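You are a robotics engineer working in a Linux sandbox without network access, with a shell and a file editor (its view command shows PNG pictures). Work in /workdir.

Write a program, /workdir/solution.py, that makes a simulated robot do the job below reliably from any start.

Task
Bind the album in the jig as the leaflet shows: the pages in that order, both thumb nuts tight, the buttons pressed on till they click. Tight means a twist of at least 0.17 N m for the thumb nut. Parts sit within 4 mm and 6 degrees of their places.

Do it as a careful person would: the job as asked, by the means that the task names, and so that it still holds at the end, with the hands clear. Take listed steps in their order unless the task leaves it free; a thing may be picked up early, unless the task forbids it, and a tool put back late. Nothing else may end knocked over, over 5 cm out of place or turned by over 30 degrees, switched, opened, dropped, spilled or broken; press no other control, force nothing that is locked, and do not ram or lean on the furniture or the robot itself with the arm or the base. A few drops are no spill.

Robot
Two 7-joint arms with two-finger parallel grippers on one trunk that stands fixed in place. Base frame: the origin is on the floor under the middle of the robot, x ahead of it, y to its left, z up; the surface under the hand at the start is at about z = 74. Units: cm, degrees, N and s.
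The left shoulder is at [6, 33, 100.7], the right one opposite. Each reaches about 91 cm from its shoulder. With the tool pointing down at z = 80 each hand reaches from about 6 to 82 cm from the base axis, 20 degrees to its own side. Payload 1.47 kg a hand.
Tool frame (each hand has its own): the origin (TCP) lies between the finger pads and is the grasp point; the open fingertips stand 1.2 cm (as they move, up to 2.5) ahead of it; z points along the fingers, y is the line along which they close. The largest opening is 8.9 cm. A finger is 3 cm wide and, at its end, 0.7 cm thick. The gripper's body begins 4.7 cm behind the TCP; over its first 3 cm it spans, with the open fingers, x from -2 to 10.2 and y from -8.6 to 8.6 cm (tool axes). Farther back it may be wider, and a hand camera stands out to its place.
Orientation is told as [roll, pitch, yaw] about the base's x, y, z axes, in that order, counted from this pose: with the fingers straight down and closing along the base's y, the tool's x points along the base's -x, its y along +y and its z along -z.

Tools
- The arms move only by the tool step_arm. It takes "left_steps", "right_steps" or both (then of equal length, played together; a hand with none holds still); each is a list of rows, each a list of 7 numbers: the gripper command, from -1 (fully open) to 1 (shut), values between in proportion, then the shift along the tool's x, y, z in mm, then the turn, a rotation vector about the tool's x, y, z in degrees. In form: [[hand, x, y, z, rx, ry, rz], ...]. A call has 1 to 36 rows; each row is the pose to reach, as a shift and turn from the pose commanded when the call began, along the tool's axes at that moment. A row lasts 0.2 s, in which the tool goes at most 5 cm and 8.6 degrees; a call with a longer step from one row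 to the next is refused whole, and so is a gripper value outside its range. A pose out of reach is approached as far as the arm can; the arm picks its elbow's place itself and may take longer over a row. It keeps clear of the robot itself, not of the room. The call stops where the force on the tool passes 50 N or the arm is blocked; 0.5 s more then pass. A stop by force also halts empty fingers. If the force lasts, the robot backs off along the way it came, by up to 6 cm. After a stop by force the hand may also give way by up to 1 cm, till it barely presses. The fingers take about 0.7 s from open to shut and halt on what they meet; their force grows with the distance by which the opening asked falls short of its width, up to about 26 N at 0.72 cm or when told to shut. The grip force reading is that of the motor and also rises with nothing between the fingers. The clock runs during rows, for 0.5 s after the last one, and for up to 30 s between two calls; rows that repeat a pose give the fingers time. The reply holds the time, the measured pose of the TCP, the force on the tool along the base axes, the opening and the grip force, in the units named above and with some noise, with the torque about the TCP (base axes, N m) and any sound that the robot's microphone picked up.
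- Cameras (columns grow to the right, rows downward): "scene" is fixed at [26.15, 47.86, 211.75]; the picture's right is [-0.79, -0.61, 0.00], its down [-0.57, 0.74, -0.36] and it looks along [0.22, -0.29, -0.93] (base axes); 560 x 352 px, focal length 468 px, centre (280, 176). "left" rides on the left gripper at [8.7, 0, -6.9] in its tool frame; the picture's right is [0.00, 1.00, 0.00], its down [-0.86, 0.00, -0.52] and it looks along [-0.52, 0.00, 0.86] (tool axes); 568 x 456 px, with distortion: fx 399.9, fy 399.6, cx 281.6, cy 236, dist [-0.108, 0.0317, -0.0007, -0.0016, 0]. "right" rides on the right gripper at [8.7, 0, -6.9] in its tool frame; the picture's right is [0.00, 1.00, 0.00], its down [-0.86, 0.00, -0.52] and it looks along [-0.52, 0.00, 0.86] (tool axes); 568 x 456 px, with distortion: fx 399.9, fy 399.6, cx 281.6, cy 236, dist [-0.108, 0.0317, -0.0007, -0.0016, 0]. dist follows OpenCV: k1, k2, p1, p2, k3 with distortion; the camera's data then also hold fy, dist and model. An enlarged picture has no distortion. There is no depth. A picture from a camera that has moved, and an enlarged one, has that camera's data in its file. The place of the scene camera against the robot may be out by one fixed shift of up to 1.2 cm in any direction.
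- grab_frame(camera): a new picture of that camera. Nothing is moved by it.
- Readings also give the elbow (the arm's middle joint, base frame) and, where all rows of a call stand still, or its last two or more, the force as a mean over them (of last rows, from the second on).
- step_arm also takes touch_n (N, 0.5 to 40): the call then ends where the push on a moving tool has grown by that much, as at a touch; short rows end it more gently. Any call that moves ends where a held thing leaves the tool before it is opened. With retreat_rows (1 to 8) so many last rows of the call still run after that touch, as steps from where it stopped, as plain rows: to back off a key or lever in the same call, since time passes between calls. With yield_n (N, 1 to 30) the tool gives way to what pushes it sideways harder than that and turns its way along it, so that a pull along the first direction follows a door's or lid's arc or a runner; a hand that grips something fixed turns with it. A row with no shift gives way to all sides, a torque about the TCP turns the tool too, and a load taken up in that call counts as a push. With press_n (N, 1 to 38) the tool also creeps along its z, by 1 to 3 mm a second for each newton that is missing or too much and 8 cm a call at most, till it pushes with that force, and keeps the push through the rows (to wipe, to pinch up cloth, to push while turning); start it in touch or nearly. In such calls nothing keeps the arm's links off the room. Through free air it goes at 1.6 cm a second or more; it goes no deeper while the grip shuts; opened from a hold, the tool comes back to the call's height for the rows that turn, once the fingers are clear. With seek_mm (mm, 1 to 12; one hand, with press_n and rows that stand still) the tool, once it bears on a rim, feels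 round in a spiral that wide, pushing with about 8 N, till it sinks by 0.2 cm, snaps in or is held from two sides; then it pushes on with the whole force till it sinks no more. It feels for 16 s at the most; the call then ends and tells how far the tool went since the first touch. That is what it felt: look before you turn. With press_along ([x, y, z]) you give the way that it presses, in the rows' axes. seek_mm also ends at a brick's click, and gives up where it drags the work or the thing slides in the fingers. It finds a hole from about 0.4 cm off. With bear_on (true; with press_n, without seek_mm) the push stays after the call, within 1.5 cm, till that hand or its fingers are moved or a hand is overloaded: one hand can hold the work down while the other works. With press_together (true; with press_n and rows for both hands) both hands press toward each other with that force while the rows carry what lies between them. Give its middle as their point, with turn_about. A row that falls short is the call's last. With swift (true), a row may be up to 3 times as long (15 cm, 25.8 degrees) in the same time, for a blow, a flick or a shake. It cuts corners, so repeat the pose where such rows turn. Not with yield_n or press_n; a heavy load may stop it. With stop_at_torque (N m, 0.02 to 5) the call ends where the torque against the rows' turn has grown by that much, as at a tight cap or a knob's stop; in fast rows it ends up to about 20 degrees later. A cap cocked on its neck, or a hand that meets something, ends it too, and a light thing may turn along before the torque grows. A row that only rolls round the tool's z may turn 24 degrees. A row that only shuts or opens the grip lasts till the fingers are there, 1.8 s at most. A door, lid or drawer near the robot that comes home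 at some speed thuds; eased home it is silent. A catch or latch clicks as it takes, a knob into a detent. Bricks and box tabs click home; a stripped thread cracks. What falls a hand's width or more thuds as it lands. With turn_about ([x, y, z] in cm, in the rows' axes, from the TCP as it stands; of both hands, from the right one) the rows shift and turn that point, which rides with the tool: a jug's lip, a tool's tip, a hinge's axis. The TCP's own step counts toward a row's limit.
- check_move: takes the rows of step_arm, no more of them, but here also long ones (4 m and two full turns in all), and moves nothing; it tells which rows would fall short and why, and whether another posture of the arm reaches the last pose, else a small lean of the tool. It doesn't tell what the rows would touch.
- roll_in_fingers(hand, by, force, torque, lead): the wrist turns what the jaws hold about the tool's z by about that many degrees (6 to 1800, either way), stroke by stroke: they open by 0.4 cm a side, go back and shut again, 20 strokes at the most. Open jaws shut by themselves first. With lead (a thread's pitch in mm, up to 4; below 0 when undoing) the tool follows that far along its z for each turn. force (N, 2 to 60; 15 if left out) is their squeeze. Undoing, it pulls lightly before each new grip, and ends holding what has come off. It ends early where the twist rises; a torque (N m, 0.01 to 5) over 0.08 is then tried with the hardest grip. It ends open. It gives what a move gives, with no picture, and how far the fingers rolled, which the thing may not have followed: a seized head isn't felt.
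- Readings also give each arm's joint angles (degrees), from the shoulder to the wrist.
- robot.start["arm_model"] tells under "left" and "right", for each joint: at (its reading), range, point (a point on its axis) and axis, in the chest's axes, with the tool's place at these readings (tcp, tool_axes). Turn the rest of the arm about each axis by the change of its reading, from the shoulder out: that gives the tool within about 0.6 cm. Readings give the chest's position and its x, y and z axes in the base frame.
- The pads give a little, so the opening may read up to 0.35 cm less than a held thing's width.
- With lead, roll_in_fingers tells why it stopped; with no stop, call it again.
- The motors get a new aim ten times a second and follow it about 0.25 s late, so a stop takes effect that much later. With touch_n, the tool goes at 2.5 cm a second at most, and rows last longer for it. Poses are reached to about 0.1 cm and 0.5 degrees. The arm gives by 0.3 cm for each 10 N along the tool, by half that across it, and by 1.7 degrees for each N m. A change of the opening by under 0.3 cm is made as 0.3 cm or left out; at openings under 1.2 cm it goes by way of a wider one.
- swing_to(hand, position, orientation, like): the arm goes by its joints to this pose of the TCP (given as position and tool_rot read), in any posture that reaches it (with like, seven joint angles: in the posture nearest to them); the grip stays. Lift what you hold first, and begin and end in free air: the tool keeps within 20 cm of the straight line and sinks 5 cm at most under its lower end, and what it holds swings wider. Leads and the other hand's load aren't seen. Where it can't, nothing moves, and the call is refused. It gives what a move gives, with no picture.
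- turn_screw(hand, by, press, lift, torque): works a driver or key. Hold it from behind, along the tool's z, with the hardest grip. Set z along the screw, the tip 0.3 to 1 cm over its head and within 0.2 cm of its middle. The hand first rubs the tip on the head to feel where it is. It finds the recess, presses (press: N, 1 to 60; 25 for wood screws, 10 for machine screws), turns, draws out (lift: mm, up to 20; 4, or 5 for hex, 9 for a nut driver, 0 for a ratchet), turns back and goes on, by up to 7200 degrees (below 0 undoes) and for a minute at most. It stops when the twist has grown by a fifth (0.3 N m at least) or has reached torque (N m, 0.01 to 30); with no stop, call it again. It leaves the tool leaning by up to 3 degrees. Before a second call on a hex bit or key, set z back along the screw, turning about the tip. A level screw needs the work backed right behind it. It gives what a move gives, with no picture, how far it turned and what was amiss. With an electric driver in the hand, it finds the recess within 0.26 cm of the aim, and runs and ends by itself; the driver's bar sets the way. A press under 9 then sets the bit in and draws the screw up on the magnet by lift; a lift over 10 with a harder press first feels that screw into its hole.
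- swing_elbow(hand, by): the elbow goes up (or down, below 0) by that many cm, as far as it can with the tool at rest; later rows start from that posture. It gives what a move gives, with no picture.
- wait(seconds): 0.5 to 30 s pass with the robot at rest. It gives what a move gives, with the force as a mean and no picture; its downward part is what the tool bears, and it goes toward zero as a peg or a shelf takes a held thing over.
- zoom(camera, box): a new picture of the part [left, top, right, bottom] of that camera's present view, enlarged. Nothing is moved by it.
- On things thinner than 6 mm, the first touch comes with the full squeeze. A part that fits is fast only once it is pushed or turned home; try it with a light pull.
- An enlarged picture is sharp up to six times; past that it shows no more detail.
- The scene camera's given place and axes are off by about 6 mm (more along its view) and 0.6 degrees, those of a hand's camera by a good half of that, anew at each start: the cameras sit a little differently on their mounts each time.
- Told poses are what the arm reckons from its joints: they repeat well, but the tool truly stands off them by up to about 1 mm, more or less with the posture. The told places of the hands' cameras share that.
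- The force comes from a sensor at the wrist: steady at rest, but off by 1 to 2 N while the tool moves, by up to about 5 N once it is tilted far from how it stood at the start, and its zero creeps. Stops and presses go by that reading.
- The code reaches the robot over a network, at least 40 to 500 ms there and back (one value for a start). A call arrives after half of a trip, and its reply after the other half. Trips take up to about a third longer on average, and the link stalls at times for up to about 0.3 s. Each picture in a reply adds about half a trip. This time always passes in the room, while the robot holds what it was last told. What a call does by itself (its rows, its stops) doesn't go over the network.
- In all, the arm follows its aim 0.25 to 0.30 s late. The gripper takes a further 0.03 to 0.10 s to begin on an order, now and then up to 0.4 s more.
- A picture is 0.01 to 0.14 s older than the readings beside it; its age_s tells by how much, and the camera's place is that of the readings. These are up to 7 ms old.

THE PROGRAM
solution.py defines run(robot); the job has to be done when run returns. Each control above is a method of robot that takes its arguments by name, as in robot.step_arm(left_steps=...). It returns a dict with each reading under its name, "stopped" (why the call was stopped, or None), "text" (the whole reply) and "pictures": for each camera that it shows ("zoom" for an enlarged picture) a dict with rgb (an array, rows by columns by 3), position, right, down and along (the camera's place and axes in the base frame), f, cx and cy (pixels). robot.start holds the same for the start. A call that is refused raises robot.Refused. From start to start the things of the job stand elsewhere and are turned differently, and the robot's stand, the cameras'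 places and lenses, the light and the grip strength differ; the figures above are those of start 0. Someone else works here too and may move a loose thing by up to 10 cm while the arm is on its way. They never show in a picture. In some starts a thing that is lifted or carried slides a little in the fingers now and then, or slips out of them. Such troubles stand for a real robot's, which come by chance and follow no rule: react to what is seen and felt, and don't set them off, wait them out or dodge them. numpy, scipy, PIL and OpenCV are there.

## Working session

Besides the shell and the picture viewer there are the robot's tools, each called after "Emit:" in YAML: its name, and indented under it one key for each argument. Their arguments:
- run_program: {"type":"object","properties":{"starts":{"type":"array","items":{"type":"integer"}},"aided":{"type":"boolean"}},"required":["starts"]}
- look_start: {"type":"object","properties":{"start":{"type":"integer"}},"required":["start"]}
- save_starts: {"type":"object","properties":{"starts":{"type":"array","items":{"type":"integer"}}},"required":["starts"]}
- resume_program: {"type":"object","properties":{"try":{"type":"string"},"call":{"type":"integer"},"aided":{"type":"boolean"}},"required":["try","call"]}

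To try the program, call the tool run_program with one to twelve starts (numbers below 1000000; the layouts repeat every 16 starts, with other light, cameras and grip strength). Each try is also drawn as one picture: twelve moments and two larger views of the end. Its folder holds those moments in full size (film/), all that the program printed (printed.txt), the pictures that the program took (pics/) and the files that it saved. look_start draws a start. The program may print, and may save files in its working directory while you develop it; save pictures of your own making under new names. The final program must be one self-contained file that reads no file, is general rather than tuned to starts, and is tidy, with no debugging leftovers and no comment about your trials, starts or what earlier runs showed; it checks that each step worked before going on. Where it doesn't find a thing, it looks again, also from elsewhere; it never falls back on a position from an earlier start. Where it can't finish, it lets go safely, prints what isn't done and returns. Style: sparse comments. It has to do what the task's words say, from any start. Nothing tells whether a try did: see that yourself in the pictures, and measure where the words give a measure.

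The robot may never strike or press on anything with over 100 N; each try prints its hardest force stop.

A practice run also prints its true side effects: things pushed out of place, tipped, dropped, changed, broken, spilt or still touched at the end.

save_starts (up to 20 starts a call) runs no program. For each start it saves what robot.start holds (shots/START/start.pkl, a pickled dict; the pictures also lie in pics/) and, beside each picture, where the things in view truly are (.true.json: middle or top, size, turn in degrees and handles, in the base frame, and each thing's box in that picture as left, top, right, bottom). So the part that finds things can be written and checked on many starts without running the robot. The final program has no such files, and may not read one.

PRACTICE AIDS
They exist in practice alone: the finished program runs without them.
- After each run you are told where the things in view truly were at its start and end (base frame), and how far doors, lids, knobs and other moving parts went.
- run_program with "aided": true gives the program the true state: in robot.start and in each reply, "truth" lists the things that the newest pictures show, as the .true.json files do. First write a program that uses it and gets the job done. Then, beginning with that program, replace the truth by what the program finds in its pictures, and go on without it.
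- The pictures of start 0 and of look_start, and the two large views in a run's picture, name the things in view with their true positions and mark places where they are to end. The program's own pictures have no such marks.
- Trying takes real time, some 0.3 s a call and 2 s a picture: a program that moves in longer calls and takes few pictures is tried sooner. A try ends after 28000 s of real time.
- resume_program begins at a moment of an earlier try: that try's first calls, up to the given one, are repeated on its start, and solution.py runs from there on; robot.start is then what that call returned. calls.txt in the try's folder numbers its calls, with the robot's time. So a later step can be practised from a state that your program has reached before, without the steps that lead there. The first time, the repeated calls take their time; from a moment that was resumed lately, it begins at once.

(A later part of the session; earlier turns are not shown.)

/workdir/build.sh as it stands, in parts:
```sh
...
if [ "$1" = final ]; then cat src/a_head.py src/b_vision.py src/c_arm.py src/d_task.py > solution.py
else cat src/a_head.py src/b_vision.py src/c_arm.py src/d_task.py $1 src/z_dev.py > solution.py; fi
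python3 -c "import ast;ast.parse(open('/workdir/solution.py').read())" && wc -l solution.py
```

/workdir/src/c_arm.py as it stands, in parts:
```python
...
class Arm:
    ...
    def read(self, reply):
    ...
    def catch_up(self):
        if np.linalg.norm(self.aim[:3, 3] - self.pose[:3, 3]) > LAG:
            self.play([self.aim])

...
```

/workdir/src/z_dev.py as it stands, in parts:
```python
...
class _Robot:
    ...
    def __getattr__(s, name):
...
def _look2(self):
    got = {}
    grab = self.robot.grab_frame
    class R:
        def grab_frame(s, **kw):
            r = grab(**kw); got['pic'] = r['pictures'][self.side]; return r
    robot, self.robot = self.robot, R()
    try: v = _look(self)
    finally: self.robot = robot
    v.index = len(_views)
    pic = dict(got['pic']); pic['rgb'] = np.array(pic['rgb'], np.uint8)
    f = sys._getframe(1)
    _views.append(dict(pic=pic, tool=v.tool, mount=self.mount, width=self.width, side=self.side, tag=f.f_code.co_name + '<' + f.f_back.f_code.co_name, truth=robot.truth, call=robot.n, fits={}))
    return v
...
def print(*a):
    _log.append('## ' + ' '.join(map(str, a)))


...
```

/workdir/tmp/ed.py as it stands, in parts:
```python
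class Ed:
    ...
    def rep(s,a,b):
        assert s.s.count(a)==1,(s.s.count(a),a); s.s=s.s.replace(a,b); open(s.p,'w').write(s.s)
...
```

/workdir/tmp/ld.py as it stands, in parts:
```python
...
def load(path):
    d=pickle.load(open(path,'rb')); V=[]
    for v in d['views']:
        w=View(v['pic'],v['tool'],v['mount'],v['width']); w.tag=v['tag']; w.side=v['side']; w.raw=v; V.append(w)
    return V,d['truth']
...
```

```bash
cd /workdir && cat src/c_arm.py
```

```text
# Arms

LAG = 0.17


class Slipped(Exception):
    """The held part has left the fingers."""


class Blocked(Exception):
    """The hand did not get where it was sent."""


class Arm:
    def __init__(self, robot, side):
        self.robot, self.side = robot, side
        self.read(robot.start)
        self.aim = self.pose
        self.span = self.width
        self.opening = self.span
        self.held, self.hold = 0.0, None
        picture = robot.start['pictures'][side]
        camera = shift(*picture['position'])
        axes = np.array([picture['right'], picture['down'], picture['along']]).T
        camera[:3, :3] = Rotation.from_matrix(axes).as_matrix()
        self.mount = inv(self.pose) @ camera
        model = robot.start['arm_model'][side]
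        points, tcp = np.array(model['point']), np.array(model['tcp'])
        axis = np.array(model['tool_axes'])[2]
        self.shoulder = np.array(robot.start['chest position']) + points[0] @ np.array(robot.start['chest axes'])
        self.length = np.linalg.norm(points[3] - points[0]) + np.linalg.norm(points[4] - points[3])
        self.wrist = abs((tcp - points[4]) @ axis), np.linalg.norm(np.cross(tcp - points[4], axis))
        self.sense = np.sign(np.dot(model['axis'][6], -axis))

    def read(self, reply):
        rotation = np.eye(4)
        rotation[:3, :3] = Rotation.from_euler('xyz', reply[self.side + '_tool_rot'], degrees=True).as_matrix()
        self.pose = shift(*reply[self.side + '_position']) @ rotation @ DOWN
        self.width = reply[self.side + '_width']
        self.force = np.array(reply[self.side + '_ft_force'])
        self.joints = reply[self.side + '_joint angles']
        self.reply = reply
        return reply

    def slack(self, T):
        """How much of the arm's length is left over at this pose."""
        v = T[:3, 3] - self.wrist[0] * T[:3, 2] - self.shoulder
        along = v @ T[:3, 2]
        return self.length - np.hypot(along, np.linalg.norm(v - along * T[:3, 2]) - self.wrist[1])

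    def bearing(self, T):
        return np.degrees(np.arctan2(T[1, 3] - self.shoulder[1], T[0, 3] - self.shoulder[0]))

    def winding(self, T):
        """About the angle of the last joint at this pose."""
        return wrap(yaw_of(T @ DOWN) - self.bearing(T) - 180)

    def within_reach(self, T, slack=0.6):
        towards = turn(z=self.bearing(T))[:3, 0]
        for _ in range(200):
            if self.slack(T) >= slack:
                break
            T = shift(*(-0.2 * towards)) @ T
        return T

    def line(self, A, B, step, spin=None):
        a, b = A @ DOWN, B @ DOWN
        spin = wrap(yaw_of(b) - yaw_of(a)) if spin is None else spin
        d = B[:3, 3] - A[:3, 3]
        lean = lean_of(b) - lean_of(a)
        n = int(np.ceil(max(np.linalg.norm(d) / step, (abs(spin) + np.linalg.norm(lean)) / 8.0, 1) - 1e-6))
        return [shift(*(A[:3, 3] + d * k)) @ turn(*(lean_of(a) + lean * k)) @ turn(z=yaw_of(a) + spin * k) @ DOWN
                for k in np.arange(1, n + 1) / n]

    def spin_to(self, A, B):
        """The turn from A to B that keeps the last joint off its ends."""
        joint = self.sense * self.joints[6]
        now = joint + wrap(self.winding(A) - joint)
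        short = wrap(self.winding(B) - now)
        if abs(now + short) < 190 and abs(short) < 45:
            return wrap(yaw_of(B @ DOWN) - yaw_of(A @ DOWN))
        return self.winding(B) - now + self.bearing(B) - self.bearing(A)

    def can(self, T, rise=4.0):
        return self.slack(T) > 0.6 and self.slack(shift(z=rise) @ T) > 0.3 and abs(self.winding(T)) < 173

    def play(self, poses, **options):
        """Goes through the poses. True if nothing stopped the hand."""
        grip = float(np.clip(1 - 2 * self.opening / self.span, -1, 1))
        while poses:
            rows, poses = [], self.line(self.aim, poses[0], 4.4) + poses[1:]
            for T in poses[:36]:
                row = offset(np.eye(4), inv(self.aim) @ T)
                if rows and np.linalg.norm(row[3:]) > 165:
                    break
                rows.append([grip, *(10 * row[:3]), *row[3:]])
            reply = self.read(self.robot.step_arm(**{self.side + '_steps': np.array(rows).tolist()}, **options))
            self.track([self.aim] + poses[:len(rows)], 'press_n' in options)
            poses = poses[len(rows):]
            if self.width < self.held - 0.4:
                self.held = 0.0
                raise Slipped
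            if reply['stopped']:
                return False
        return True

    def track(self, way, pressed):
        """Follows the commanded pose. The arm misses it mostly along its last step, so that part counts least."""
        points = np.array([T[:3, 3] for T in way])
        row = len(way) - 1
        if self.reply['stopped']:
            row = max(1, np.linalg.norm(points - self.pose[:3, 3], axis=1).argmin())
        step = points[row] - points[row - 1]
        along = step / (np.linalg.norm(step) + 1e-9)
        miss = offset(way[row], self.pose)
        lengthwise = np.r_[along * (miss[:3] @ along), 0, 0, 0]
        if pressed or np.abs((miss - lengthwise)[:3]).max() > 0.3 or np.abs(miss[3:]).max() > 1.5:
            self.aim = self.pose
        elif self.reply['stopped']:
            self.aim = nudged(way[row], lengthwise)
        # A large miss right after a move is lag, and a small one at rest is friction: neither is corrected.
        elif (np.linalg.norm(step) > 0.1) == (np.linalg.norm(miss[:3]) < LAG):
            self.aim = nudged(way[row], 0.5 * miss - 0.3 * lengthwise)
        else:
            self.aim = way[row]

    def catch_up(self):
        if np.linalg.norm(self.aim[:3, 3] - self.pose[:3, 3]) > LAG:
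            self.play([self.aim])

    def arrive(self, poses):
        self.play(poses)
        self.catch_up()
        if np.any(np.abs(offset(poses[-1], self.pose)) > [0.6, 0.6, 0.6, 3, 3, 3]):
            raise Blocked('the %s arm was held up' % self.side)

    def sink(self, T, end, wary, touch=3.0):
        """Goes down over T to the height end above it or to a touch, slowly at the wary heights.
        Gives the height reached."""
        height, poses = self.aim[2, 3] - T[2, 3], []
        while height > end or not poses:
            height = max(end, height - (0.15 if any(-0.3 < height - z < 0.6 for z in wary) else 0.45))
            poses.append(shift(z=height) @ T)
        self.play(self.line(self.aim, poses[0], 0.5) + poses[1:], touch_n=touch)
        return self.pose[2, 3] - T[2, 3]

    def hover(self, T, height):
        """Comes to this height over T from straight above."""
        top = shift(z=height + 0.8) @ T
        self.arrive(self.line(self.aim, top, 1.2) + self.line(top, shift(z=height) @ T, 0.27))

    def rise(self, height):
        top = self.within_reach(shift(z=height) @ self.aim, 0.2)
        self.play(self.line(self.aim, top, 1.0 if self.held else 2.2))

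    def set_opening(self, opening):
        self.opening, self.held = min(opening, self.span), 0.0
        self.play([self.aim])

    def travel(self, T, floor):
        """Up, across and down to T. floor(pose) is the least height of the TCP on the way."""
        way = [self.aim] + self.line(self.aim, T, 3.5, self.spin_to(self.aim, T))
        floors = ndimage.grey_dilation([floor(P) for P in way], structure=-2.5 * np.abs(np.arange(-3, 4)))
        way = [self.within_reach(shift(z=max(0, z - P[2, 3])) @ P, 0.3) for P, z in zip(way, floors)]
        self.arrive([P for A, B in zip([self.aim] + way, way + [T]) for P in self.line(A, B, 4.4)])

    def swing(self, T):
        """Goes by the joints, if it can, into the posture with the elbow upright: left alone it drifts outwards."""
        like = [-np.sign(self.shoulder[1]) * self.bearing(T), 0, 0, 110, 0, 70, self.sense * self.winding(T)]
        angles = Rotation.from_matrix((T @ DOWN)[:3, :3]).as_euler('xyz', degrees=True)
        with suppress(self.robot.Refused):
            self.read(self.robot.swing_to(hand=self.side, position=T[:3, 3].tolist(), orientation=angles.tolist(),
                                          like=[float(angle) for angle in like]))
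            self.aim = self.pose

    def roll(self, by):
        """Screws down what is between the fingers. Gives why it stopped, if it did."""
        self.held = 0.0
        reply = self.read(self.robot.roll_in_fingers(hand=self.side, by=by, torque=TWIST, lead=PITCH))
        self.aim, self.opening = self.pose, self.width
        return reply['stopped']

    def look(self):
        self.catch_up()
        picture = self.robot.grab_frame(camera=self.side)['pictures'][self.side]
        return View(picture, self.pose, self.mount, self.width)
```

```bash
cd /workdir && sed -n 1,250p src/d_task.py
```

```text
# The job

SURVEY = [(62, 6), (62, 34), (62, -20)]
WIDER = [(66, 46), (66, 20), (66, -6), (66, -32), (46, 46), (46, 20), (46, -6), (46, -32), (34, 6)]


def leaflet():
    """The parts in their order, each with the poses that it may take in the back cover's frame."""
    steps, z = [(BACK, [np.eye(4)])], BACK.thickness
    for sheet in PAGES + [FRONT]:
        steps += [(SPACER, [flat(POST_X, 0, z, yaw) for yaw in (90, -90)]), (sheet, [shift(z=z + SPACER.height)])]
        z += SPACER.height + sheet.thickness
    steps += [(NUT, [flat(POST_X, y, z, yaw) for yaw in range(0, 360, 30)]) for y in (-POST_Y, POST_Y)]
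    return steps + [(button, [flat(STUD_X, y, z, yaw) for yaw in (90, -90)]) for button, y in zip(BUTTONS, (-3, 0, 3))]


def seats_in_reach(arm, album, part, seats):
    return [seat for seat in seats if arm.can(album @ seat @ part.grasp(), POST_TOP + 2 - seat[2, 3])]


class Stuck(Exception):
    """A step could not be done."""


class Amiss(Exception):
    """This try has failed: the part has to be put down or looked for, and taken anew."""


class Binder:
    def __init__(self, robot):
        self.robot = robot
        self.arms = [Arm(robot, side) for side in ('left', 'right')]
        self.arm = None
        self.table = 74.0
        self.places, self.fitted = {}, []
        # The back cover's place: as first measured, and as the last close look showed it.
        self.anchor = self.album = None
        self.adrift = False
        self.begin(None, [np.eye(4)])

    def begin(self, part, seats):
        self.part, self.seats, self.stack = part, seats, seats[0][2, 3]
        self.spot, self.bumps = None, []

    # Getting about

    def transfer(self, arm, T):
        T, high = arm.within_reach(T, 0.3), self.table + 16
        if gap(arm.aim, T) > 8 or abs(arm.joints[2]) > 45:
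            if arm.aim[2, 3] < high - 0.5:
                arm.rise(high - arm.aim[2, 3])
            arm.swing(arm.within_reach(shift(z=max(0, high - T[2, 3])) @ T, 1.0))
        arm.travel(T, lambda P: self.table + 11)

    def park(self, arm):
        self.transfer(arm, flat(38, 42 * np.sign(arm.shoulder[1]), self.table + 22, 180) @ DOWN)

    def move(self, arm, T):
        """Brings an empty hand to T, with the other one out of the way."""
        for other in self.arms:
            if other is not arm and self.arm in (None, other):
                self.park(other)
        self.arm = arm
        self.transfer(arm, T)

    def skyline(self, T, radius):
        """How high things may stand within this radius of T."""
        x, y = np.abs(apply(inv(self.anchor), T[:3, 3])[:2] - [[0, 0], [POST_X, 0]]).T
        if self.stack and np.hypot(x[1], max(0, y[1] - POST_Y)) < radius + 1.5:
            return JIG_PLATE + POST_TOP + 0.2
        if np.hypot(max(0, x[0] - 7), max(0, y[0] - 4.7)) < radius:
            return max(2.1, JIG_PLATE + self.stack + 0.9)
        return 2.1

    def carry(self, T):
        """Keeps the held part just over whatever is on its way."""
        def floor(P):
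            hang = P[2, 3] - self.part.lowest(P @ self.arm.hold)
            return self.table + self.skyline(P, max(self.part.radius, 3) + 1) + 0.8 + hang

        self.arm.travel(self.arm.within_reach(T, 0.3), floor)

    # Finding things

    def overlook(self, point, yaw=180):
        arm = self.arms[int(point[1] < 0)]
        T = flat(*point, self.table + 24, yaw) @ DOWN @ turn(y=14)
        arm.opening = arm.span
        self.move(arm, shift(*(point - aimed_at(T @ arm.mount, self.table))) @ T)
        return arm.look()

    def survey(self):
        views = [self.overlook(np.array(point)) for point in SURVEY]
        for part in [JIG, SPACER, NUT] + SHEETS + BUTTONS:
            self.places[part] = distinct([match for view in views for match in detect(view, part, 24, self.table)])

    def unclaimed(self, part, matches):
        """Leaves out the parts of this kind that are known to lie elsewhere or are fitted."""
        known = self.places[part] + [T for kind, T in self.fitted if kind is part is NUT]
        return [T for T in distinct(matches) if all(gap(T, P) > 1.7 for P in known)]

    def search(self, part, near):
        """Looks round the place where the part was last, and then over the whole table."""
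        for yaw in (180, 120, 240) if near is not None else ():
            view = self.overlook(near[:2, 3], yaw)
            found = (self.unclaimed(part, detect(view, part, 24, self.table))
                     or self.unclaimed(part, hunt(view, part, near[:2, 3], self.table))[:1])
            if found:
                return min(found, key=lambda T: gap(T, near))
        if self.places[part]:
            return self.places[part].pop(0)
        for point in SURVEY + WIDER:
            found = self.unclaimed(part, detect(self.overlook(np.array(point)), part, 24, self.table))
            if found:
                return found[0]
        raise Stuck('the %s was not found' % part.name)

    def recognise(self, view, part, T):
        """The part's pose if this picture shows it at T or close by."""
        support, seen = sight(view, part, T, self.table)
        likely = support > part.sure - 0.1 * (tilt_of(seen) > 10) and part.looks_right(view, seen)
        matches = [(support, seen)] if likely else []
        if support < 0.8 or not likely:
            matches += detect(view, part, 14, self.table)
        return min(self.unclaimed(part, matches), key=lambda P: gap(P, T), default=None)

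    # Getting ready

    def free_spot(self):
        return flat(self.anchor[0, 3] - 21, self.anchor[1, 3], self.table, 180)

    def feel_table(self, arm):
        arm.opening = 2.0
        T = shift(z=fingertip(arm.opening)) @ self.free_spot() @ DOWN
        self.move(arm, shift(z=1.2) @ T)
        if not arm.play(arm.line(arm.aim, shift(z=-1.2) @ T, 0.1), touch_n=2):
            self.table = arm.pose[2, 3] - fingertip(arm.width)

    def calibrate(self, arm):
        """Corrects the camera's mount from three looks at a sheet, with the hand rolled between them."""
        def misfit(p):
            for view in views:
                view.camera = view.tool @ nudged(arm.mount, p[:6])
            points = apply(flat(*p[6:8], self.table + TRAY, p[8]), marks)
            return np.r_[np.ravel([view.project(points) - seen for view, seen in zip(views, pixels)]), p[:6] / 0.4]

        marks = np.array([[x, y, 0.25] for x in (-7, 0, 7) for y in (-4.7, 4.7)])
        sheets = [(part, T) for part in SHEETS[1:] for T in self.places[part][:1]]
        arm.opening = arm.span
        for part, T in 2 * sorted(sheets, key=lambda sheet: -arm.slack(sheet[1] @ DOWN))[:3]:
            views, pixels = [], []
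            for roll in (120, 0, -120):
                self.move(arm, flat(*T[:2, 3], self.table + 12, arm.bearing(T) + 180 + roll) @ DOWN)
                views.append(arm.look())
                rough = candidates(views[-1], part, [T], 4, part.cell, 1) or [T]
                support, seen = settle(views[-1], part, rough[0])
                if support < 0.7:
                    break
                pixels.append(views[-1].project(apply(seen, marks)))
            else:
                result = least_squares(misfit, np.r_[np.zeros(6), T[:2, 3], yaw_of(T)])
                if np.abs(result.fun).max() < 2.5:
                    arm.mount = nudged(arm.mount, result.x[:6])
                    return
        raise Stuck('the %s camera could not be checked' % arm.side)

    def find_jig(self):
        arm, T = self.arms[0], self.anchor
        for _ in range(3):
            arm.opening = arm.span
            self.move(arm, flat(*T[:2, 3], self.table + 17, arm.bearing(T) + 180) @ DOWN @ shift(-4) @ turn(y=14))
            seen = self.recognise(arm.look(), JIG, flat(*T[:2, 3], self.table, yaw_of(T)))
            if seen is not None and gap(seen, T) < 3:
                seen = max(JIG.twins(seen), key=lambda P: P[:2, 0] @ self.anchor[:2, 0])
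                self.anchor = self.album = flat(*seen[:2, 3], self.table + JIG_PLATE, yaw_of(seen))
                self.adrift = False
                return
            T = self.search(JIG, None) if seen is None else seen
        raise Stuck('the jig was not found')

    def awkwardness(self, album):
        """Grows with the steps that an arm can't reach, and with the spine lying away from the robot."""
        able = [sum(bool(seats_in_reach(arm, album, *step)) for arm in self.arms) for step in leaflet()]
        return sum((100, 1, 0)[count] for count in able) - 6 * album[0, 0]

    def prepare(self):
        self.survey()
        self.anchor = min(JIG.twins(self.search(JIG, None) @ shift(z=JIG_PLATE)), key=self.awkwardness)
        self.places[JIG] = []
        for arm in self.arms[::-1]:
            self.feel_table(arm)
            self.calibrate(arm)
        self.find_jig()

    # Taking and putting down

    def fingers(self, T):
        return apply(T, [[0, side * (self.part.width / 2 + 1), 0] for side in (-1, 1)])[:, :2]

    def plan_grasp(self, T, change=1000):
        """The best arm, tool pose and pose of the part for taking it at T. change is the cost of changing arms."""
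        part, options = self.part, []
        others = [P for kind in [NUT] + BUTTONS for P in self.places[kind]] + [P for kind, P in self.fitted if not kind.period]
        others = [P[:2, 3] for P in others] + self.bumps
        for arm in self.arms:
            detour = 0 if seats_in_reach(arm, self.anchor, part, self.seats) else 20
            for twin in part.twins(T):
                middle, tilt = apply(twin, [0, 0, part.height / 2]), lean_of(twin)
                crowding = sum(max(0, 3.2 - np.linalg.norm(finger - P)) for finger in self.fingers(twin) for P in others)
                outward = turn(z=arm.bearing(T) - yaw_of(twin))[:3, 0]
                # A long part that leans is followed as far as the arm can; the hand leans to reach further.
                for follow, lean in product((1, 0.6, 0.3) if part.period and tilt_of(T) > 8 else (0,),
                                            range(0, part.most_lean + 1, 3)):
                    base = shift(*middle) @ turn(*follow * tilt) @ turn(z=yaw_of(twin))
                    base = base @ shift(z=0.015 * (1 - follow) * tilt_of(T) - part.height / 2)
                    tool = base @ part.grasp(turn(lean * outward[1], -lean * outward[0]))
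                    if arm.can(tool):
                        askew = lean * (1 + abs(outward[1])) + (1 - follow) * np.degrees(abs(twin[2, 1]))
                        cost = max(detour, 25 * (lean > 0)) + askew + 5 * crowding + abs(arm.winding(tool)) / 60
                        options.append((cost + 30 * (0 < follow < 1) + change * (arm is not self.arm), arm, tool, twin))
                        break
        if not options:
            raise Stuck('the %s is out of reach' % part.name)
        return min(options, key=lambda option: option[0])[1:]

    def approach(self):
        """Looks at the part from high and low over it. Gives both views with the poses seen in them,
        or nothing if the part lies so differently that the hand has to come anew."""
        part, looks = self.part, []
        arm, tool, _ = self.plan_grasp(self.spot, 0.5)
        for low in (False, True):
            if low:
                arm.opening = min(arm.span, part.width + (0.5 if self.bumps else part.play))
                arm.travel(shift(z=3) @ tool, lambda P, z=arm.aim[2, 3]: z - 0.1)
            else:
                arm.opening = arm.span
                height = max(7, self.table + 11 - tool[2, 3])
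                self.move(arm, shift(z=height) @ tool @ shift(0 if part.period else -4))
            view = arm.look()
            seen = self.recognise(view, part, self.spot)
            if seen is None:
                raise Amiss
            moved, self.spot = gap(seen, self.spot), seen
            best, better, _ = self.plan_grasp(seen)
            if moved > 1.5 or best is not arm or (low and part.period and np.abs(offset(tool, better)[3:]).max() > 15):
                return None
            tool = better
            looks.append((view, seen))
```

```bash
cd /workdir && sed -n 250,480p src/d_task.py
```

```text
            looks.append((view, seen))
        return looks

    def take(self):
        """Grips the part. False if it was hard to get at, so that it sits badly in the fingers."""
        part, looks = self.part, None
        for _ in range(4):
            looks = looks or self.approach()
        if not looks:
            raise Amiss
        arm, (view, T), level = self.arm, looks[1], True
        if not part.period:
            tops = [apply(seen, [0, 0, part.height]) for _, seen in looks]
            T = shift(*(crossing([view.camera[:3, 3] for view, _ in looks], tops) - tops[1])) @ T
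            z = self.table + min(part.levels, key=lambda z: abs(self.table + z - T[2, 3]))
            level = tilt_of(T) < 8 and abs(T[2, 3] - z) < 0.3
            if level:
                T = fit(view, part, flat(*T[:2, 3], z, yaw_of(T)), [0.3, 0.3, 0, 0, 0, 0])
        best, tool, T = self.plan_grasp(T)
        if best is not arm:
            raise Amiss
        if np.abs(offset(arm.aim, tool)[3:]).max() > 3:
            arm.travel(shift(z=3) @ tool, lambda P: 0)
        height = arm.sink(tool, 0.0, [0.0])
        if height < part.height - part.grip_z - 0.2:
            arm.set_opening(part.width - 0.9)
            if abs(arm.width - part.width) < 0.3:
                arm.held, arm.hold = arm.width, inv(arm.pose) @ T
                arm.hold[1, 3] = 0
                askew = tilt_of(part.grasp() @ arm.hold)
                return askew < 8 if part.period else level and askew < 2 and height < 0.25
            arm.set_opening(part.width + part.play)
        self.bumps += list(self.fingers(T))
        arm.rise(4)
        raise Amiss

    def release(self):
        self.spot = self.arm.pose @ self.arm.hold
        self.arm.set_opening(self.part.width + 1.0)
        self.arm.rise(6.5)

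    def put_down(self):
        """Lays the part on the free spot, where both arms reach it."""
        tool = self.free_spot() @ self.part.grasp()
        tool = shift(z=self.table - self.part.lowest(tool @ self.arm.hold)) @ tool
        self.carry(shift(z=2.5) @ tool)
        self.arm.sink(tool, -0.6, [0.3, 0.0], 2.5)
        self.release()
        self.spot, self.bumps = flat(*self.spot[:2, 3], self.table, yaw_of(self.spot)), []

    # Fitting things

    def over_seat(self, seat):
        """The tool's pose with the held part on this seat."""
        return self.album @ seat @ inv(self.arm.hold)

    def look_at_load(self):
        """Measures how the part sits in the fingers. Gives the view."""
        arm, part, view = self.arm, self.part, self.arm.look()
        freedom = [0.3, 0.1, 0.2, 1 if part.radius > 5 else 0.05, 2, 1] if part.period else [0.3, 0.1, 0.02, 0, 0, 0]
        T = view.tool @ arm.hold
        support, seen = best_fit(view, part, T, freedom, [np.eye(4)], 0.3)
        if support < 0.75 and part.period:
            slides = [pose([x, 0, z, 0, pitch, 0])
                      for x in (0, -0.5, 0.5, -1, 1) for z in (0, -0.3) for pitch in (0, -5, 5, -10, 10)]
            support, seen = best_fit(view, part, T, freedom, slides, 0.3)
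        if support < 0.55:
            raise Amiss
        arm.hold = inv(view.tool) @ seen
        if tilt_of(part.grasp() @ arm.hold) > 8 or (not part.period and abs(arm.hold[0, 3]) > 0.17):
            raise Amiss
        return view

    def find_album(self, view, mark, base, freedom):
        """Measures the album by a mark that has the pose base in it."""
        starts = [shift(x, y) for x in (0, -0.2, 0.2) for y in (0, -0.2, 0.2)]
        support, T = best_fit(view, mark, self.anchor @ base, freedom, starts, 0.02)
        if support < 0.45:
            self.adrift = True
            raise Amiss
        self.album = T @ inv(base)

    def find_posts(self, view, foot):
        sides = (np.sign(self.seats[0][1, 3]),) if self.part is NUT else (-1, 1)
        self.find_album(view, Posts(foot, sides), np.eye(4), [0.3, 0.3, 0.03, 0, 0, len(sides) - 1])

    def peek(self, seat, height, back, out=0.0):
        """Holds the part beside its seat, where one picture shows both. Gives it with the part masked out."""
        self.carry(self.album @ shift(-out, 0, height) @ seat @ inv(self.arm.hold) @ shift(-back))
        view = self.look_at_load()
        T = view.tool @ self.arm.hold
        view.hide(apply(T, self.part.edges(view.eye(T))[:, :3]), 4)
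        return view

    def on_seat(self, T, across, height):
        miss = offset(self.album @ self.seats[0], T)
        turned = self.part.period and max(tilt_of(T), abs(wrap(yaw_of(T) - yaw_of(self.album @ self.seats[0]), self.part.period)))
        return np.hypot(*miss[:2]) < across and abs(miss[2]) < height and turned < (1.5 if self.part is BACK else 4)

    def seated(self, T):
        return self.on_seat(T, 0.35, 0.25 if self.part is BACK else 0.5)

    def check(self, seat):
        """Lets go and looks whether the part sits where it belongs."""
        self.release()
        part, view = self.part, self.arm.look()
        freedom = [0.5, 0.5, 0.3, 2, 2, 2] if part.period else [0.3, 0.3, 0.03, 0, 0, 0]
        support, self.spot = best_fit(view, part, self.album @ seat, freedom, [np.eye(4)], 0.3)
        if support < 0.55 or not self.seated(self.spot):
            raise Amiss

    def lay_back(self, seat):
        self.find_album(self.peek(seat, 4.5, 0.2), JIG, shift(z=-JIG_PLATE), [0.3, 0.3, 0.03, 0, 0, 1])
        self.arm.hover(self.over_seat(seat), 1.1)
        self.arm.sink(self.over_seat(seat), -0.2, [0.5, 0.0], 4)
        self.check(seat)

    def pass_tips(self, seat, back, out=0.0):
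        """Brings the part's holes over the posts and a little way down them."""
        arm, tips = self.arm, POST_TOP - self.stack
        for _ in range(3):
            self.find_posts(self.peek(seat, tips + 1.5, back, out), self.stack)
            arm.hover(self.over_seat(seat), tips + 0.5)
            if arm.sink(self.over_seat(seat), tips - 0.9, [tips, tips - 0.5 * (self.part is NUT)]) < tips - 0.28:
                return
            arm.rise(1)
        raise Amiss

    def thread(self, seat):
        arm, part = self.arm, self.part
        self.pass_tips(seat, *((3.5, 3.0) if part is SPACER else (7.8 - part.grip_x + POST_X,)))
        for attempt in range(6):
            if attempt or part is not SPACER:
                view = self.look_at_load()
                holes = apply(inv(self.album) @ arm.pose @ arm.hold, [0 if part is SPACER else POST_X, 0, 0])[2]
                if holes > POST_TOP - 0.25:
                    raise Amiss
                if holes + part.thickness < POST_TOP - 0.3:
                    self.find_posts(view, holes + part.thickness)
            if arm.sink(self.over_seat(seat), -0.2, [POST_TOP - THREAD - self.stack, 0.0]) < 0.2:
                break
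            arm.rise(0.3)
        self.check(seat)

    def screw_on(self, seat):
        arm = self.arm
        if not self.on_seat(arm.pose @ arm.hold, 0.4, 1.0):
            self.pass_tips(seat, 5.0)
        stopped = None
        for _ in range(6):
            if not stopped and (arm.pose @ arm.hold)[2, 3] > (self.album @ seat)[2, 3] - 0.3:
                stopped = arm.roll(1800)
        self.check(seat)
        if 'torque' not in (stopped or ''):
            raise Amiss

    def press_on(self, seat):
        arm = self.arm
        if not self.on_seat(arm.pose @ arm.hold, 0.4, 1.0):
            self.find_album(self.peek(seat, 2.5, 4), FRONT, shift(z=self.stack - FRONT.thickness), [0.3, 0.3, 0.1, 1, 1, 1])
            arm.hover(self.over_seat(seat), 1.0)
            arm.sink(self.over_seat(seat), -0.2, [0.4, 0.1])
        for options in ({'press_n': 20}, {'press_n': 30, 'seek_mm': 4}):
            arm.play([arm.aim] * 10, **options)
            if re.search('snap|click', str(arm.reply.get('heard'))):
                break
        self.check(seat)

    def fit_part(self):
        neat = self.take()
        arm, part = self.arm, self.part
        seats = seats_in_reach(arm, self.anchor, part, self.seats)
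        started = not part.period and self.on_seat(arm.pose @ arm.hold, 0.4, 1.0)
        if not started:
            arm.rise(1.5)
            if not (neat and seats):
                raise Amiss
        seat = min(seats or self.seats, key=lambda seat: abs(arm.winding(self.anchor @ seat @ DOWN)))
        way = {BACK: self.lay_back, NUT: self.screw_on}.get(part, self.press_on if part in BUTTONS else self.thread)
        way(seat)

    def install(self, part, seats):
        """Tries until the part is on one of its seats."""
        self.begin(part, seats)
        for _ in range(10):
            try:
                if self.arm.held:
                    self.put_down()
                    if self.adrift:
                        self.find_jig()
                else:
                    self.spot = self.search(part, self.spot)
                if not (part.period and self.seated(self.spot)):
                    self.fit_part()
            except Slipped:
                self.spot = self.arm.pose @ self.arm.hold
            except (Amiss, Blocked):
                continue
            else:
                if part is BACK:
                    self.anchor = self.album = flat(*self.spot[:2, 3], self.anchor[2, 3], yaw_of(self.spot))
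                self.fitted.append((part, self.anchor @ seats[0]))
                return
        raise Stuck('the %s could not be fitted' % part.name)

    def clear_off(self):
        if self.arm is not None:
            with suppress(Slipped, Blocked, self.robot.Refused):
                if self.arm.held:
                    self.put_down()
            with suppress(Slipped, Blocked, self.robot.Refused):
                if self.arm.held:
                    self.arm.sink(self.arm.aim, self.table + 2 - self.arm.aim[2, 3], [])
                    self.release()
                self.park(self.arm)


def run(robot):
    binder, steps = Binder(robot), leaflet()
    try:
        binder.prepare()
        for step in steps:
            binder.install(*step)
    except (Stuck, Blocked, robot.Refused) as reason:
        print('Stopped: %s. Not fitted: %s.' % (reason, ', '.join(part.name for part, _ in steps[len(binder.fitted):])))
    binder.clear_off()
```

```bash
cd /workdir && ls; ls runs 2>/dev/null | tail -30; cat tmp/an.py tmp/ld.py tmp/ov.py tmp/zo.py tmp/pl.py tmp/lg.py tmp/mkresume.py tmp/ed.py
```

```text
base.py
build.sh
data
exp.py
geo.py
pics
runs
shots
solution.py
src
src_old1
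src_old2
start0
tmp
010_start7
011_start7
012_start7
013_start0
013_start7
014_start7
015_start12
015_start2
016_start12
017_start19
017_start20
017_start22
017_start24
018_start19
018_start20
018_start22
018_start24
018_start27
018_start31
019_start32
019_start33
019_start34
019_start37
019_start39
019_start40
019_start41
019_start42
019_start45
019_start46
tmp
# an.py run...: prints only what is out of the ordinary
import sys,re,numpy as np
for run in sys.argv[1:]:
    print('==',run); n=0; step=''; out=[]; low={}
    for l in open(f'runs/{run}/log.txt'):
        m=re.match(r'(\d+) ',l)
        if m: n=int(m.group(1))
        say=None
        if 'leant' in l or 'fell short' in l or 'crack' in l or 'thud' in l: say=l.strip()[-110:]
        m=re.search(r'F=(\[.*?\])',l)
        if m and 'press_n' not in l and 'roll_in' not in l and np.linalg.norm(eval(m.group(1)))>6: say='force '+m.group(1)
        m=re.search(r'stop=(.*)',l)
        if m and not re.search('None|changed by as much|twist at the wrist rose to',m.group(1)): say='stop '+m.group(1)[:60]
        if l.startswith('## > install'): step=l[13:].strip('()\n')
        if l.startswith('## !!') and 'fit_part:' not in l: say=l[3:].split('hold')[0]
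        if l.startswith('## > put_down'): say='put_down'
        m=re.match(r'##   fit (\S+) (\S+) q=(\S+) d=(.*)',l)
        if m:
            q,d=float(m.group(3)),np.array(eval(m.group(4))); k=m.group(2) if m.group(2) in('posts','jig','thumb','spacer') else 'button' if m.group(2) in('orange','green','pink') else 'sheet'
            low[k]=min(low.get(k,1),q)
            if q<0.65 or np.abs(d[:3]).max()>0.22 or np.abs(d[3:]).max()>2: say=l[5:].strip()
        m=re.match(r'## < sink \((\S+?),to,(\S+?),(\[.*?\])',l)
        if m:
            h,e,d=float(m.group(1)),float(m.group(2)),eval(m.group(3))
            ok={0.0:(-.15,.15),-0.2:(-.25,.2),-0.6:(-.4,.2),0.2:(.1,.8)}.get(e,(e-.15,e+.15))
            if not ok[0]<=h<=ok[1] or np.abs(d[:2]).max()>.13: say='sink %.2f to %.2f %s'%(h,e,d[:2])
        m=re.match(r'## < recognise \((v\d+),(\w+),(None|<.*?>),(.*)\)',l)
        if m and (m.group(3)=='None' or float(m.group(4))<0.76): say=l[5:].strip()
        m=re.match(r'## < check (.*)',l)
        if m and np.abs(eval(m.group(1))[:3]).max()>0.22: say=l[5:].strip()
        if say: print(' ',n,step,re.sub(r'(?<![0-9])0\.(?=[0-9])','.',say.replace(', ',',')))
    print('  lowest',low)
import sys,pickle,glob,time
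exec(open('src/a_head.py').read()); exec(open('src/b_vision.py').read())
def load(path):
    d=pickle.load(open(path,'rb')); V=[]
    for v in d['views']:
        w=View(v['pic'],v['tool'],v['mount'],v['width']); w.tag=v['tag']; w.side=v['side']; w.raw=v; V.append(w)
    return V,d['truth']
def overlay(view,items,scale=2,crop=None):
    im=cv2.resize(view.rgb.astype(np.uint8)[:,:,::-1],None,fx=scale,fy=scale,interpolation=cv2.INTER_CUBIC)
    allp=[]
    for part,T in items:
        px=view.project(apply(T,part.edges(view.eye(T))[:,:3])); ok=view.sample(view.free,px)>0
        for p in (px[ok]+.5)*scale-.5: cv2.circle(im,(int(p[0]*16),int(p[1]*16)),14,(255,0,255),-1,cv2.LINE_AA,4)
        allp.append(px[ok])
    if crop:
        c=(np.vstack(allp).mean(0)*scale).astype(int); im=cv2.getRectSubPix(im,crop,(float(c[0]),float(c[1])))
    return im
def tile(ims,cols,path):
    H=max(i.shape[0] for i in ims);W=max(i.shape[1] for i in ims); rows=(len(ims)+cols-1)//cols
    M=np.zeros((rows*H,cols*W,3),np.uint8)
    for k,i in enumerate(ims): M[k//cols*H:k//cols*H+i.shape[0],k%cols*W:k%cols*W+i.shape[1]]=i
    cv2.imwrite(path,M)
# ov.py run cols scale idx...
exec(open('tmp/ld.py').read())
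V,truth=load(f'runs/{sys.argv[1]}/data.pkl')
if len(sys.argv)==2:
    print(' '.join('%d:%s@%d'%(i,v.tag.split('<')[0],v.raw['call']) for i,v in enumerate(V))); sys.exit()
P={p.name:p for p in SHEETS+BUTTONS+[SPACER,NUT,JIG]}
ims=[]
for a in sys.argv[4:]:
    i=int(a.rstrip('r')); v=V[i]; items=[]
    for n,f in v.raw['fits'].items():
        if not a.endswith('r'): items.append((P[n] if n in P else Posts(f['foot'],f['sides']),f['T']))
    im=overlay(v,items,float(sys.argv[3])); cv2.putText(im,'%d %s'%(i,v.tag),(4,im.shape[0]-8),0,.6,(0,255,255),2); ims.append(im)
tile(ims,int(sys.argv[2]),'tmp/a.png')
# zo.py cols size run:idx ... : zoomed raw + overlay round the last fit of a small part
exec(open('tmp/ld.py').read())
P={p.name:p for p in SHEETS+BUTTONS+[SPACER,NUT,JIG]}; ims=[]; C={}; W=int(sys.argv[2])
for a in sys.argv[3:]:
    run,i=a.split(':'); 
    if run not in C: C={run:load(f'runs/{run}/data.pkl')[0]}
    v=C[run][int(i)]; items=[(P[n],f['T']) for n,f in v.raw['fits'].items() if n in P and P[n].radius<2]
    if not items: items=[(NUT,v.tool@shift(4,0,10)@DOWN)]
    c=v.project(apply(items[0][1],[0,0,.6])); s=240/W
    for it in ([],items):
        im=overlay(v,it,s); im=cv2.getRectSubPix(im,(240,240),tuple(map(float,c*s))); cv2.putText(im,a[4:],(2,12),0,.4,(0,255,255)); ims.append(im)
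tile(ims,int(sys.argv[1]),'tmp/a.png')
import sys,re
L=open(f'runs/{sys.argv[1]}/log.txt').read().split('\n')
a,b=int(sys.argv[2]),int(sys.argv[3]); n=0; pat=sys.argv[4] if len(sys.argv)>4 else '.'
for l in L:
    m=re.match(r'(\d+) ',l)
    if m: n=int(m.group(1))
    if a<=n<=b and l.startswith('##') and re.search(pat,l):
        l=re.sub(r'\s+',' ',l[3:]).replace('[ ','[').replace(' ]',']'); l=re.sub(r'(?<![0-9])0\.(?=[0-9])','.',l)
        print(n,l[:40].split('{')[0] if l.startswith('STATE') else l[:150])
import sys,re
# lg.py run from to
L=open(f'runs/{sys.argv[1]}/log.txt').read().split('\n')
a,b=int(sys.argv[2]),int(sys.argv[3]); n=0
for l in L:
    m=re.match(r'(\d+) ',l)
    if m: n=int(m.group(1))
    if a<=n<=b and not l.startswith("     {'stopped in"):
        l=l.replace('the force on the tool changed by as much as was asked','TOUCH').replace("; the commanded pose now lies on the row's line, as far along as the tool got",'').replace('step_arm ','').replace(' stop=None','').replace(', ',',').replace('stopped in ','')
        print(l[:int(sys.argv[4]) if len(sys.argv)>4 else 220])
# mkresume.py run step: writes tmp/resume.py, prints the call to resume from
import sys,re,pickle,numpy as np
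exec(open('src/a_head.py').read()); exec(open('src/b_vision.py').read()); exec(open('src/c_arm.py').read())
run,step=sys.argv[1],int(sys.argv[2]); L=open(f'runs/{run}/log.txt').read().split('\n')
for l in L:
    m=re.match(r'(\d+) t=',l)
    if m: last=int(m.group(1))
    if l.startswith('## STATE'):
        st=eval(l[l.index('{'):])
        if st['step']==step: break
class R: start=pickle.load(open('shots/%d/start.pkl'%(int(run.split('start')[1].split('_')[0])%16),'rb'))
arms=[{a:(np.array(v).tolist() if not isinstance(v,str) else v) for a,v in Arm(R,s).__dict__.items() if a in('side','span','shoulder','length','wrist','sense')} for s in('left','right')]
open('tmp/resume.py','w').write(f'''

def resumed(robot):
    st, consts = {st!r}, {arms!r}
    b = Binder.__new__(Binder); b.robot = robot; b.arms = []
    for c, m in zip(consts, st['mounts']):
        a = Arm.__new__(Arm); a.__dict__.update(c); a.shoulder = np.array(a.shoulder); a.robot = robot
        a.read(robot.start); a.aim = a.pose; a.opening = a.width; a.held = 0.0; a.hold = None; a.mount = np.array(m); b.arms.append(a)
    b.table, b.album, b.anchor, b.adrift = st['table'], np.array(st['album']), np.array(st['anchor']), False
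    b.arm = b.arms[st['side'] == 'right']
    b.fitted = [(s[0], np.array(T)) for s, T in zip(leaflet(), st['fitted'])]
    b.places = {{p: [np.array(T) for T in st['places'][p.name]] for p in [JIG, SPACER, NUT] + SHEETS + BUTTONS}}
    return b


def run(robot):
    b = resumed(robot)
    for step in leaflet()[{step}:{sys.argv[3] if len(sys.argv)>3 else ''}]:
        b.install(*step)
    b.clear_off()
''')
print('resume at call',last,'step',step)
class Ed:
    def __init__(s,p): s.p='/workdir/src/'+p; s.s=open(s.p).read()
    def rep(s,a,b):
        assert s.s.count(a)==1,(s.s.count(a),a); s.s=s.s.replace(a,b); open(s.p,'w').write(s.s)
    def between(s,a,b,new):
        i=s.s.index(a); j=s.s.index(b,i); s.s=s.s[:i]+new+s.s[j:]; open(s.p,'w').write(s.s)
```

```bash
cd /workdir && cp -r src src_old3 && python3 - <<'E'
exec(open('/workdir/tmp/ed.py').read()); d=Ed('z_dev.py')
d.rep("    got = {}\n    grab","    got = {}\n    self.catch_up()\n    grab")
d.rep("            r = grab(**kw); got['pic'] = r['pictures'][self.side]; return r\n","            r = grab(**kw); got['pic'] = r['pictures'][self.side]; return r\n        def __getattr__(s, name): return getattr(robot, name)\n")
E
python3 tmp/lg.py 019_start45 0 12 400; cat runs/019_start45/printed.txt; ls runs/019_start45 runs/019_start45/film
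```

```text
1 t=1 swing_to r {'hand': 'right','position': [38.0,-42.0,96.0],'orientation': [0.0,0.0,180.0],'like': [-15.708637829015744,0.0,0.0,110.0,0.0,70.0,-15.708637829015743]} n=0 [55.64,-30.55,102.58] [2.3,-1.5,-11.7] w=8.88 F=[-0.1,-0.5,0.0] M=[0.06,-0.02,0.0] J=[106,-40,-82,103,-39,83,-137] stop=stopped (right hand): the arm was blocked (forearm on something outside); the commanded pose is now the mea
     {'the right forearm leant on something,up to 33 N': '','stops so far': 1,'stopped (right hand)': 'the arm was blocked (forearm on something outside); the commanded pose is now the measured one'}
     TEXT time_s: 1.4 | the right forearm leant on something,up to 33 N | stops so far: 1 | stopped (right hand): the arm was blocked (forearm on something outside); the commanded pose is now the measured one
2 t=3 r {} n=22 [55.27,-30.7,102.42] [2.1,-1.3,-14.5] w=8.88 F=[0.0,0.2,0.0] M=[-0.03,-0.01,0.0] J=[105,-39,-81,104,-38,82,-135] stop=row 3 (right hand): the arm was blocked; the commanded pose is now the measured one
     {'the right forearm leant on something,up to 27 N': '','stops so far': 2,'row 3 (right hand)': 'the arm was blocked; the commanded pose is now the measured one'}
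## !! Blocked the right arm was held up in arrive:646 (survey) hold=
## Stopped: the right arm was held up. Not fitted: brown back cover,spacer strip,yellow page,spacer strip,teal page,spacer strip,red page,spacer strip,blue page,spacer strip,purple front cover,thumb nut,thumb nut,orange button,green button,pink button.

calls 2 real 4 s | sim 2.8 :arrive@2 ## Stopped: the right arm was held up. Not fitted: brown back cover, spacer strip, yellow page, spacer strip, teal page, spacer strip, red page, spacer strip, blue page, spacer strip, purple front cover, thumb nut, thumb nut, orange button, green button, pink button.
runs/019_start45:
calls.txt
data.pkl
film
film.png
log.txt
pics
printed.txt
solution.py

runs/019_start45/film:
00_0s.png
01_0s.png
02_0s.png
03_0s.png
04_0s.png
05_0s.png
06_3s.png
07_3s.png
08_3s.png
09_3s.png
10_3s.png
11_3s.png
```

```bash
cd /workdir && python3 - <<'E'
import pickle,numpy as np
for s in range(16):
    st=pickle.load(open(f'shots/{s}/start.pkl','rb'))
    print(s,*[ (st[a+'_position'],[round(j) for j in st[a+'_joint angles']],st[a+'_elbow']) for a in('left','right')],st['chest position'])
print(st['arm_model']['right'])
E
```

```text
0 ([48.37, 22.74, 100.4], [93, -27, -68, 118, -26, 74, -145], [11.5, 44.09, 127.8]) ([52.54, -22.23, 98.55], [-70, 23, 93, 112, -25, 71, -148], [14.89, -41.8, 127.71]) [0.0, -0.01, 100.72]
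1 ([38.62, 6.42, 106.46], [37, -12, 2, 113, 0, 78, -141], [5.28, 33.32, 130.49]) ([40.55, -22.32, 107.8], [78, -36, -44, 120, -24, 88, -139], [6.71, -47.48, 126.7]) [-0.0, 0.01, 100.7]
2 ([45.75, 6.77, 99.4], [29, 0, 5, 112, 0, 68, -146], [10.5, 29.99, 129.99]) ([41.57, -33.53, 105.5], [-65, -40, 46, 124, 28, 86, 152], [2.7, -16.79, 125.41]) [0.01, -0.0, 100.7]
3 ([44.56, 12.64, 105.87], [41, -9, -12, 111, -2, 77, -150], [7.21, 33.41, 130.41]) ([49.22, -21.95, 97.75], [80, -11, -62, 120, -11, 65, -157], [10.0, -36.91, 129.9]) [-0.01, -0.0, 100.69]
4 ([42.71, 17.75, 101.02], [39, -16, -15, 126, -4, 70, -154], [4.39, 36.0, 130.29]) ([42.33, -18.76, 103.33], [81, -29, -49, 123, -22, 78, -139], [8.2, -44.51, 128.09]) [0.01, 0.0, 100.71]
5 ([45.56, 8.0, 104.32], [28, -2, 4, 107, 0, 75, -148], [9.41, 30.8, 130.2]) ([57.93, -31.83, 100.26], [114, -44, -88, 98, -44, 86, -148], [19.11, -49.32, 121.89]) [0.02, 0.0, 100.69]
6 ([37.57, 11.26, 106.87], [54, -20, -16, 119, -6, 80, -140], [4.29, 37.9, 130.01]) ([56.62, -28.45, 100.64], [115, -38, -88, 101, -39, 82, -147], [18.39, -47.3, 123.7]) [0.02, 0.01, 100.71]
7 ([44.02, 14.33, 99.75], [40, -10, -13, 122, -2, 67, -152], [6.59, 34.0, 130.4]) ([43.03, -16.87, 101.01], [83, -24, -51, 124, -19, 73, -140], [8.91, -42.29, 128.78]) [0.02, -0.01, 100.7]
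8 ([41.83, 19.81, 105.66], [38, -20, -15, 121, -5, 78, -155], [2.78, 37.19, 129.98]) ([41.47, -20.55, 101.45], [80, -33, -49, 128, -25, 77, -138], [7.51, -46.42, 127.19]) [0.01, 0.01, 100.69]
9 ([43.9, 14.64, 99.55], [40, -10, -13, 123, -2, 67, -152], [6.5, 34.1, 130.38]) ([47.08, -21.44, 98.48], [76, -16, -55, 123, -14, 67, -152], [8.91, -39.2, 129.7]) [0.0, -0.01, 100.71]
10 ([38.1, 9.07, 106.27], [43, -15, -5, 117, -1, 78, -142], [4.3, 35.21, 130.3]) ([42.54, -24.86, 102.61], [90, -47, -56, 125, -37, 87, -133], [10.42, -52.5, 122.8]) [0.0, 0.01, 100.7]
11 ([43.91, 14.6, 99.22], [40, -10, -13, 124, -2, 67, -152], [6.59, 34.0, 130.4]) ([41.7, -20.06, 107.95], [80, -31, -46, 117, -22, 86, -139], [7.82, -45.41, 127.69]) [-0.01, 0.02, 100.7]
12 ([37.02, 12.82, 108.5], [61, -23, -22, 118, -8, 83, -139], [4.28, 40.09, 129.6]) ([43.29, -16.28, 100.29], [83, -22, -52, 124, -18, 71, -140], [9.08, -41.4, 129.09]) [-0.0, -0.0, 100.68]
13 ([45.24, 19.43, 99.59], [35, -12, -14, 124, -3, 67, -158], [5.91, 34.69, 130.4]) ([55.83, -29.67, 99.77], [-70, 27, 86, 105, -28, 75, -156], [15.6, -43.79, 126.68]) [-0.0, 0.03, 100.71]
14 ([44.68, 11.91, 99.92], [41, -7, -12, 119, -2, 68, -150], [7.9, 32.7, 130.4]) ([40.69, -22.08, 103.55], [78, -36, -47, 126, -26, 81, -138], [6.8, -47.9, 126.4]) [-0.01, 0.01, 100.7]
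15 ([42.85, 17.52, 100.21], [39, -15, -14, 126, -4, 68, -154], [4.7, 35.8, 130.29]) ([47.03, -25.44, 99.3], [75, -22, -57, 124, -20, 70, -153], [8.18, -42.23, 128.9]) [0.02, 0.01, 100.69]
{'at': [75.19, -21.99, -57.41, 123.56, -19.55, 69.88, -153.37], 'range': [[-175.0, 175.0], [-116.0, 118.0], [-175.0, 175.0], [-3.0, 181.0], [-175.0, 175.0], [-95.0, 178.0], [-175.0, 175.0]], 'point': [[6.0, -33.0, 0.0], [6.0, -33.0, 0.0], [3.2, -43.61, 27.17], [8.14, -42.2, 28.23], [40.26, -28.9, 23.28], [40.26, -28.9, 23.28], [47.04, -25.47, 13.58]], 'axis': [[0.0, 0.0, 1.0], [-0.9668, 0.2556, 0.0], [-0.0957, -0.3621, 0.9272], [-0.3211, 0.8929, 0.3155], [0.838, 0.4231, -0.3445], [-0.4502, 0.8929, 0.0014], [-0.0011, 0.001, -1.0]], 'slides': [False, False, False, False, False, False, False], 'tcp': [47.02, -25.46, -1.4], 'tool_axes': [[-1.0, -0.0023, 0.0011], [-0.0023, 1.0, 0.001], [-0.0011, 0.001, -1.0]]}
```

Emit:
save_starts:
  starts: [45]

```text
shots/45: start.pkl, pics/000_scene.true.json, pics/000_right.true.json, pics/000_left.true.json
```

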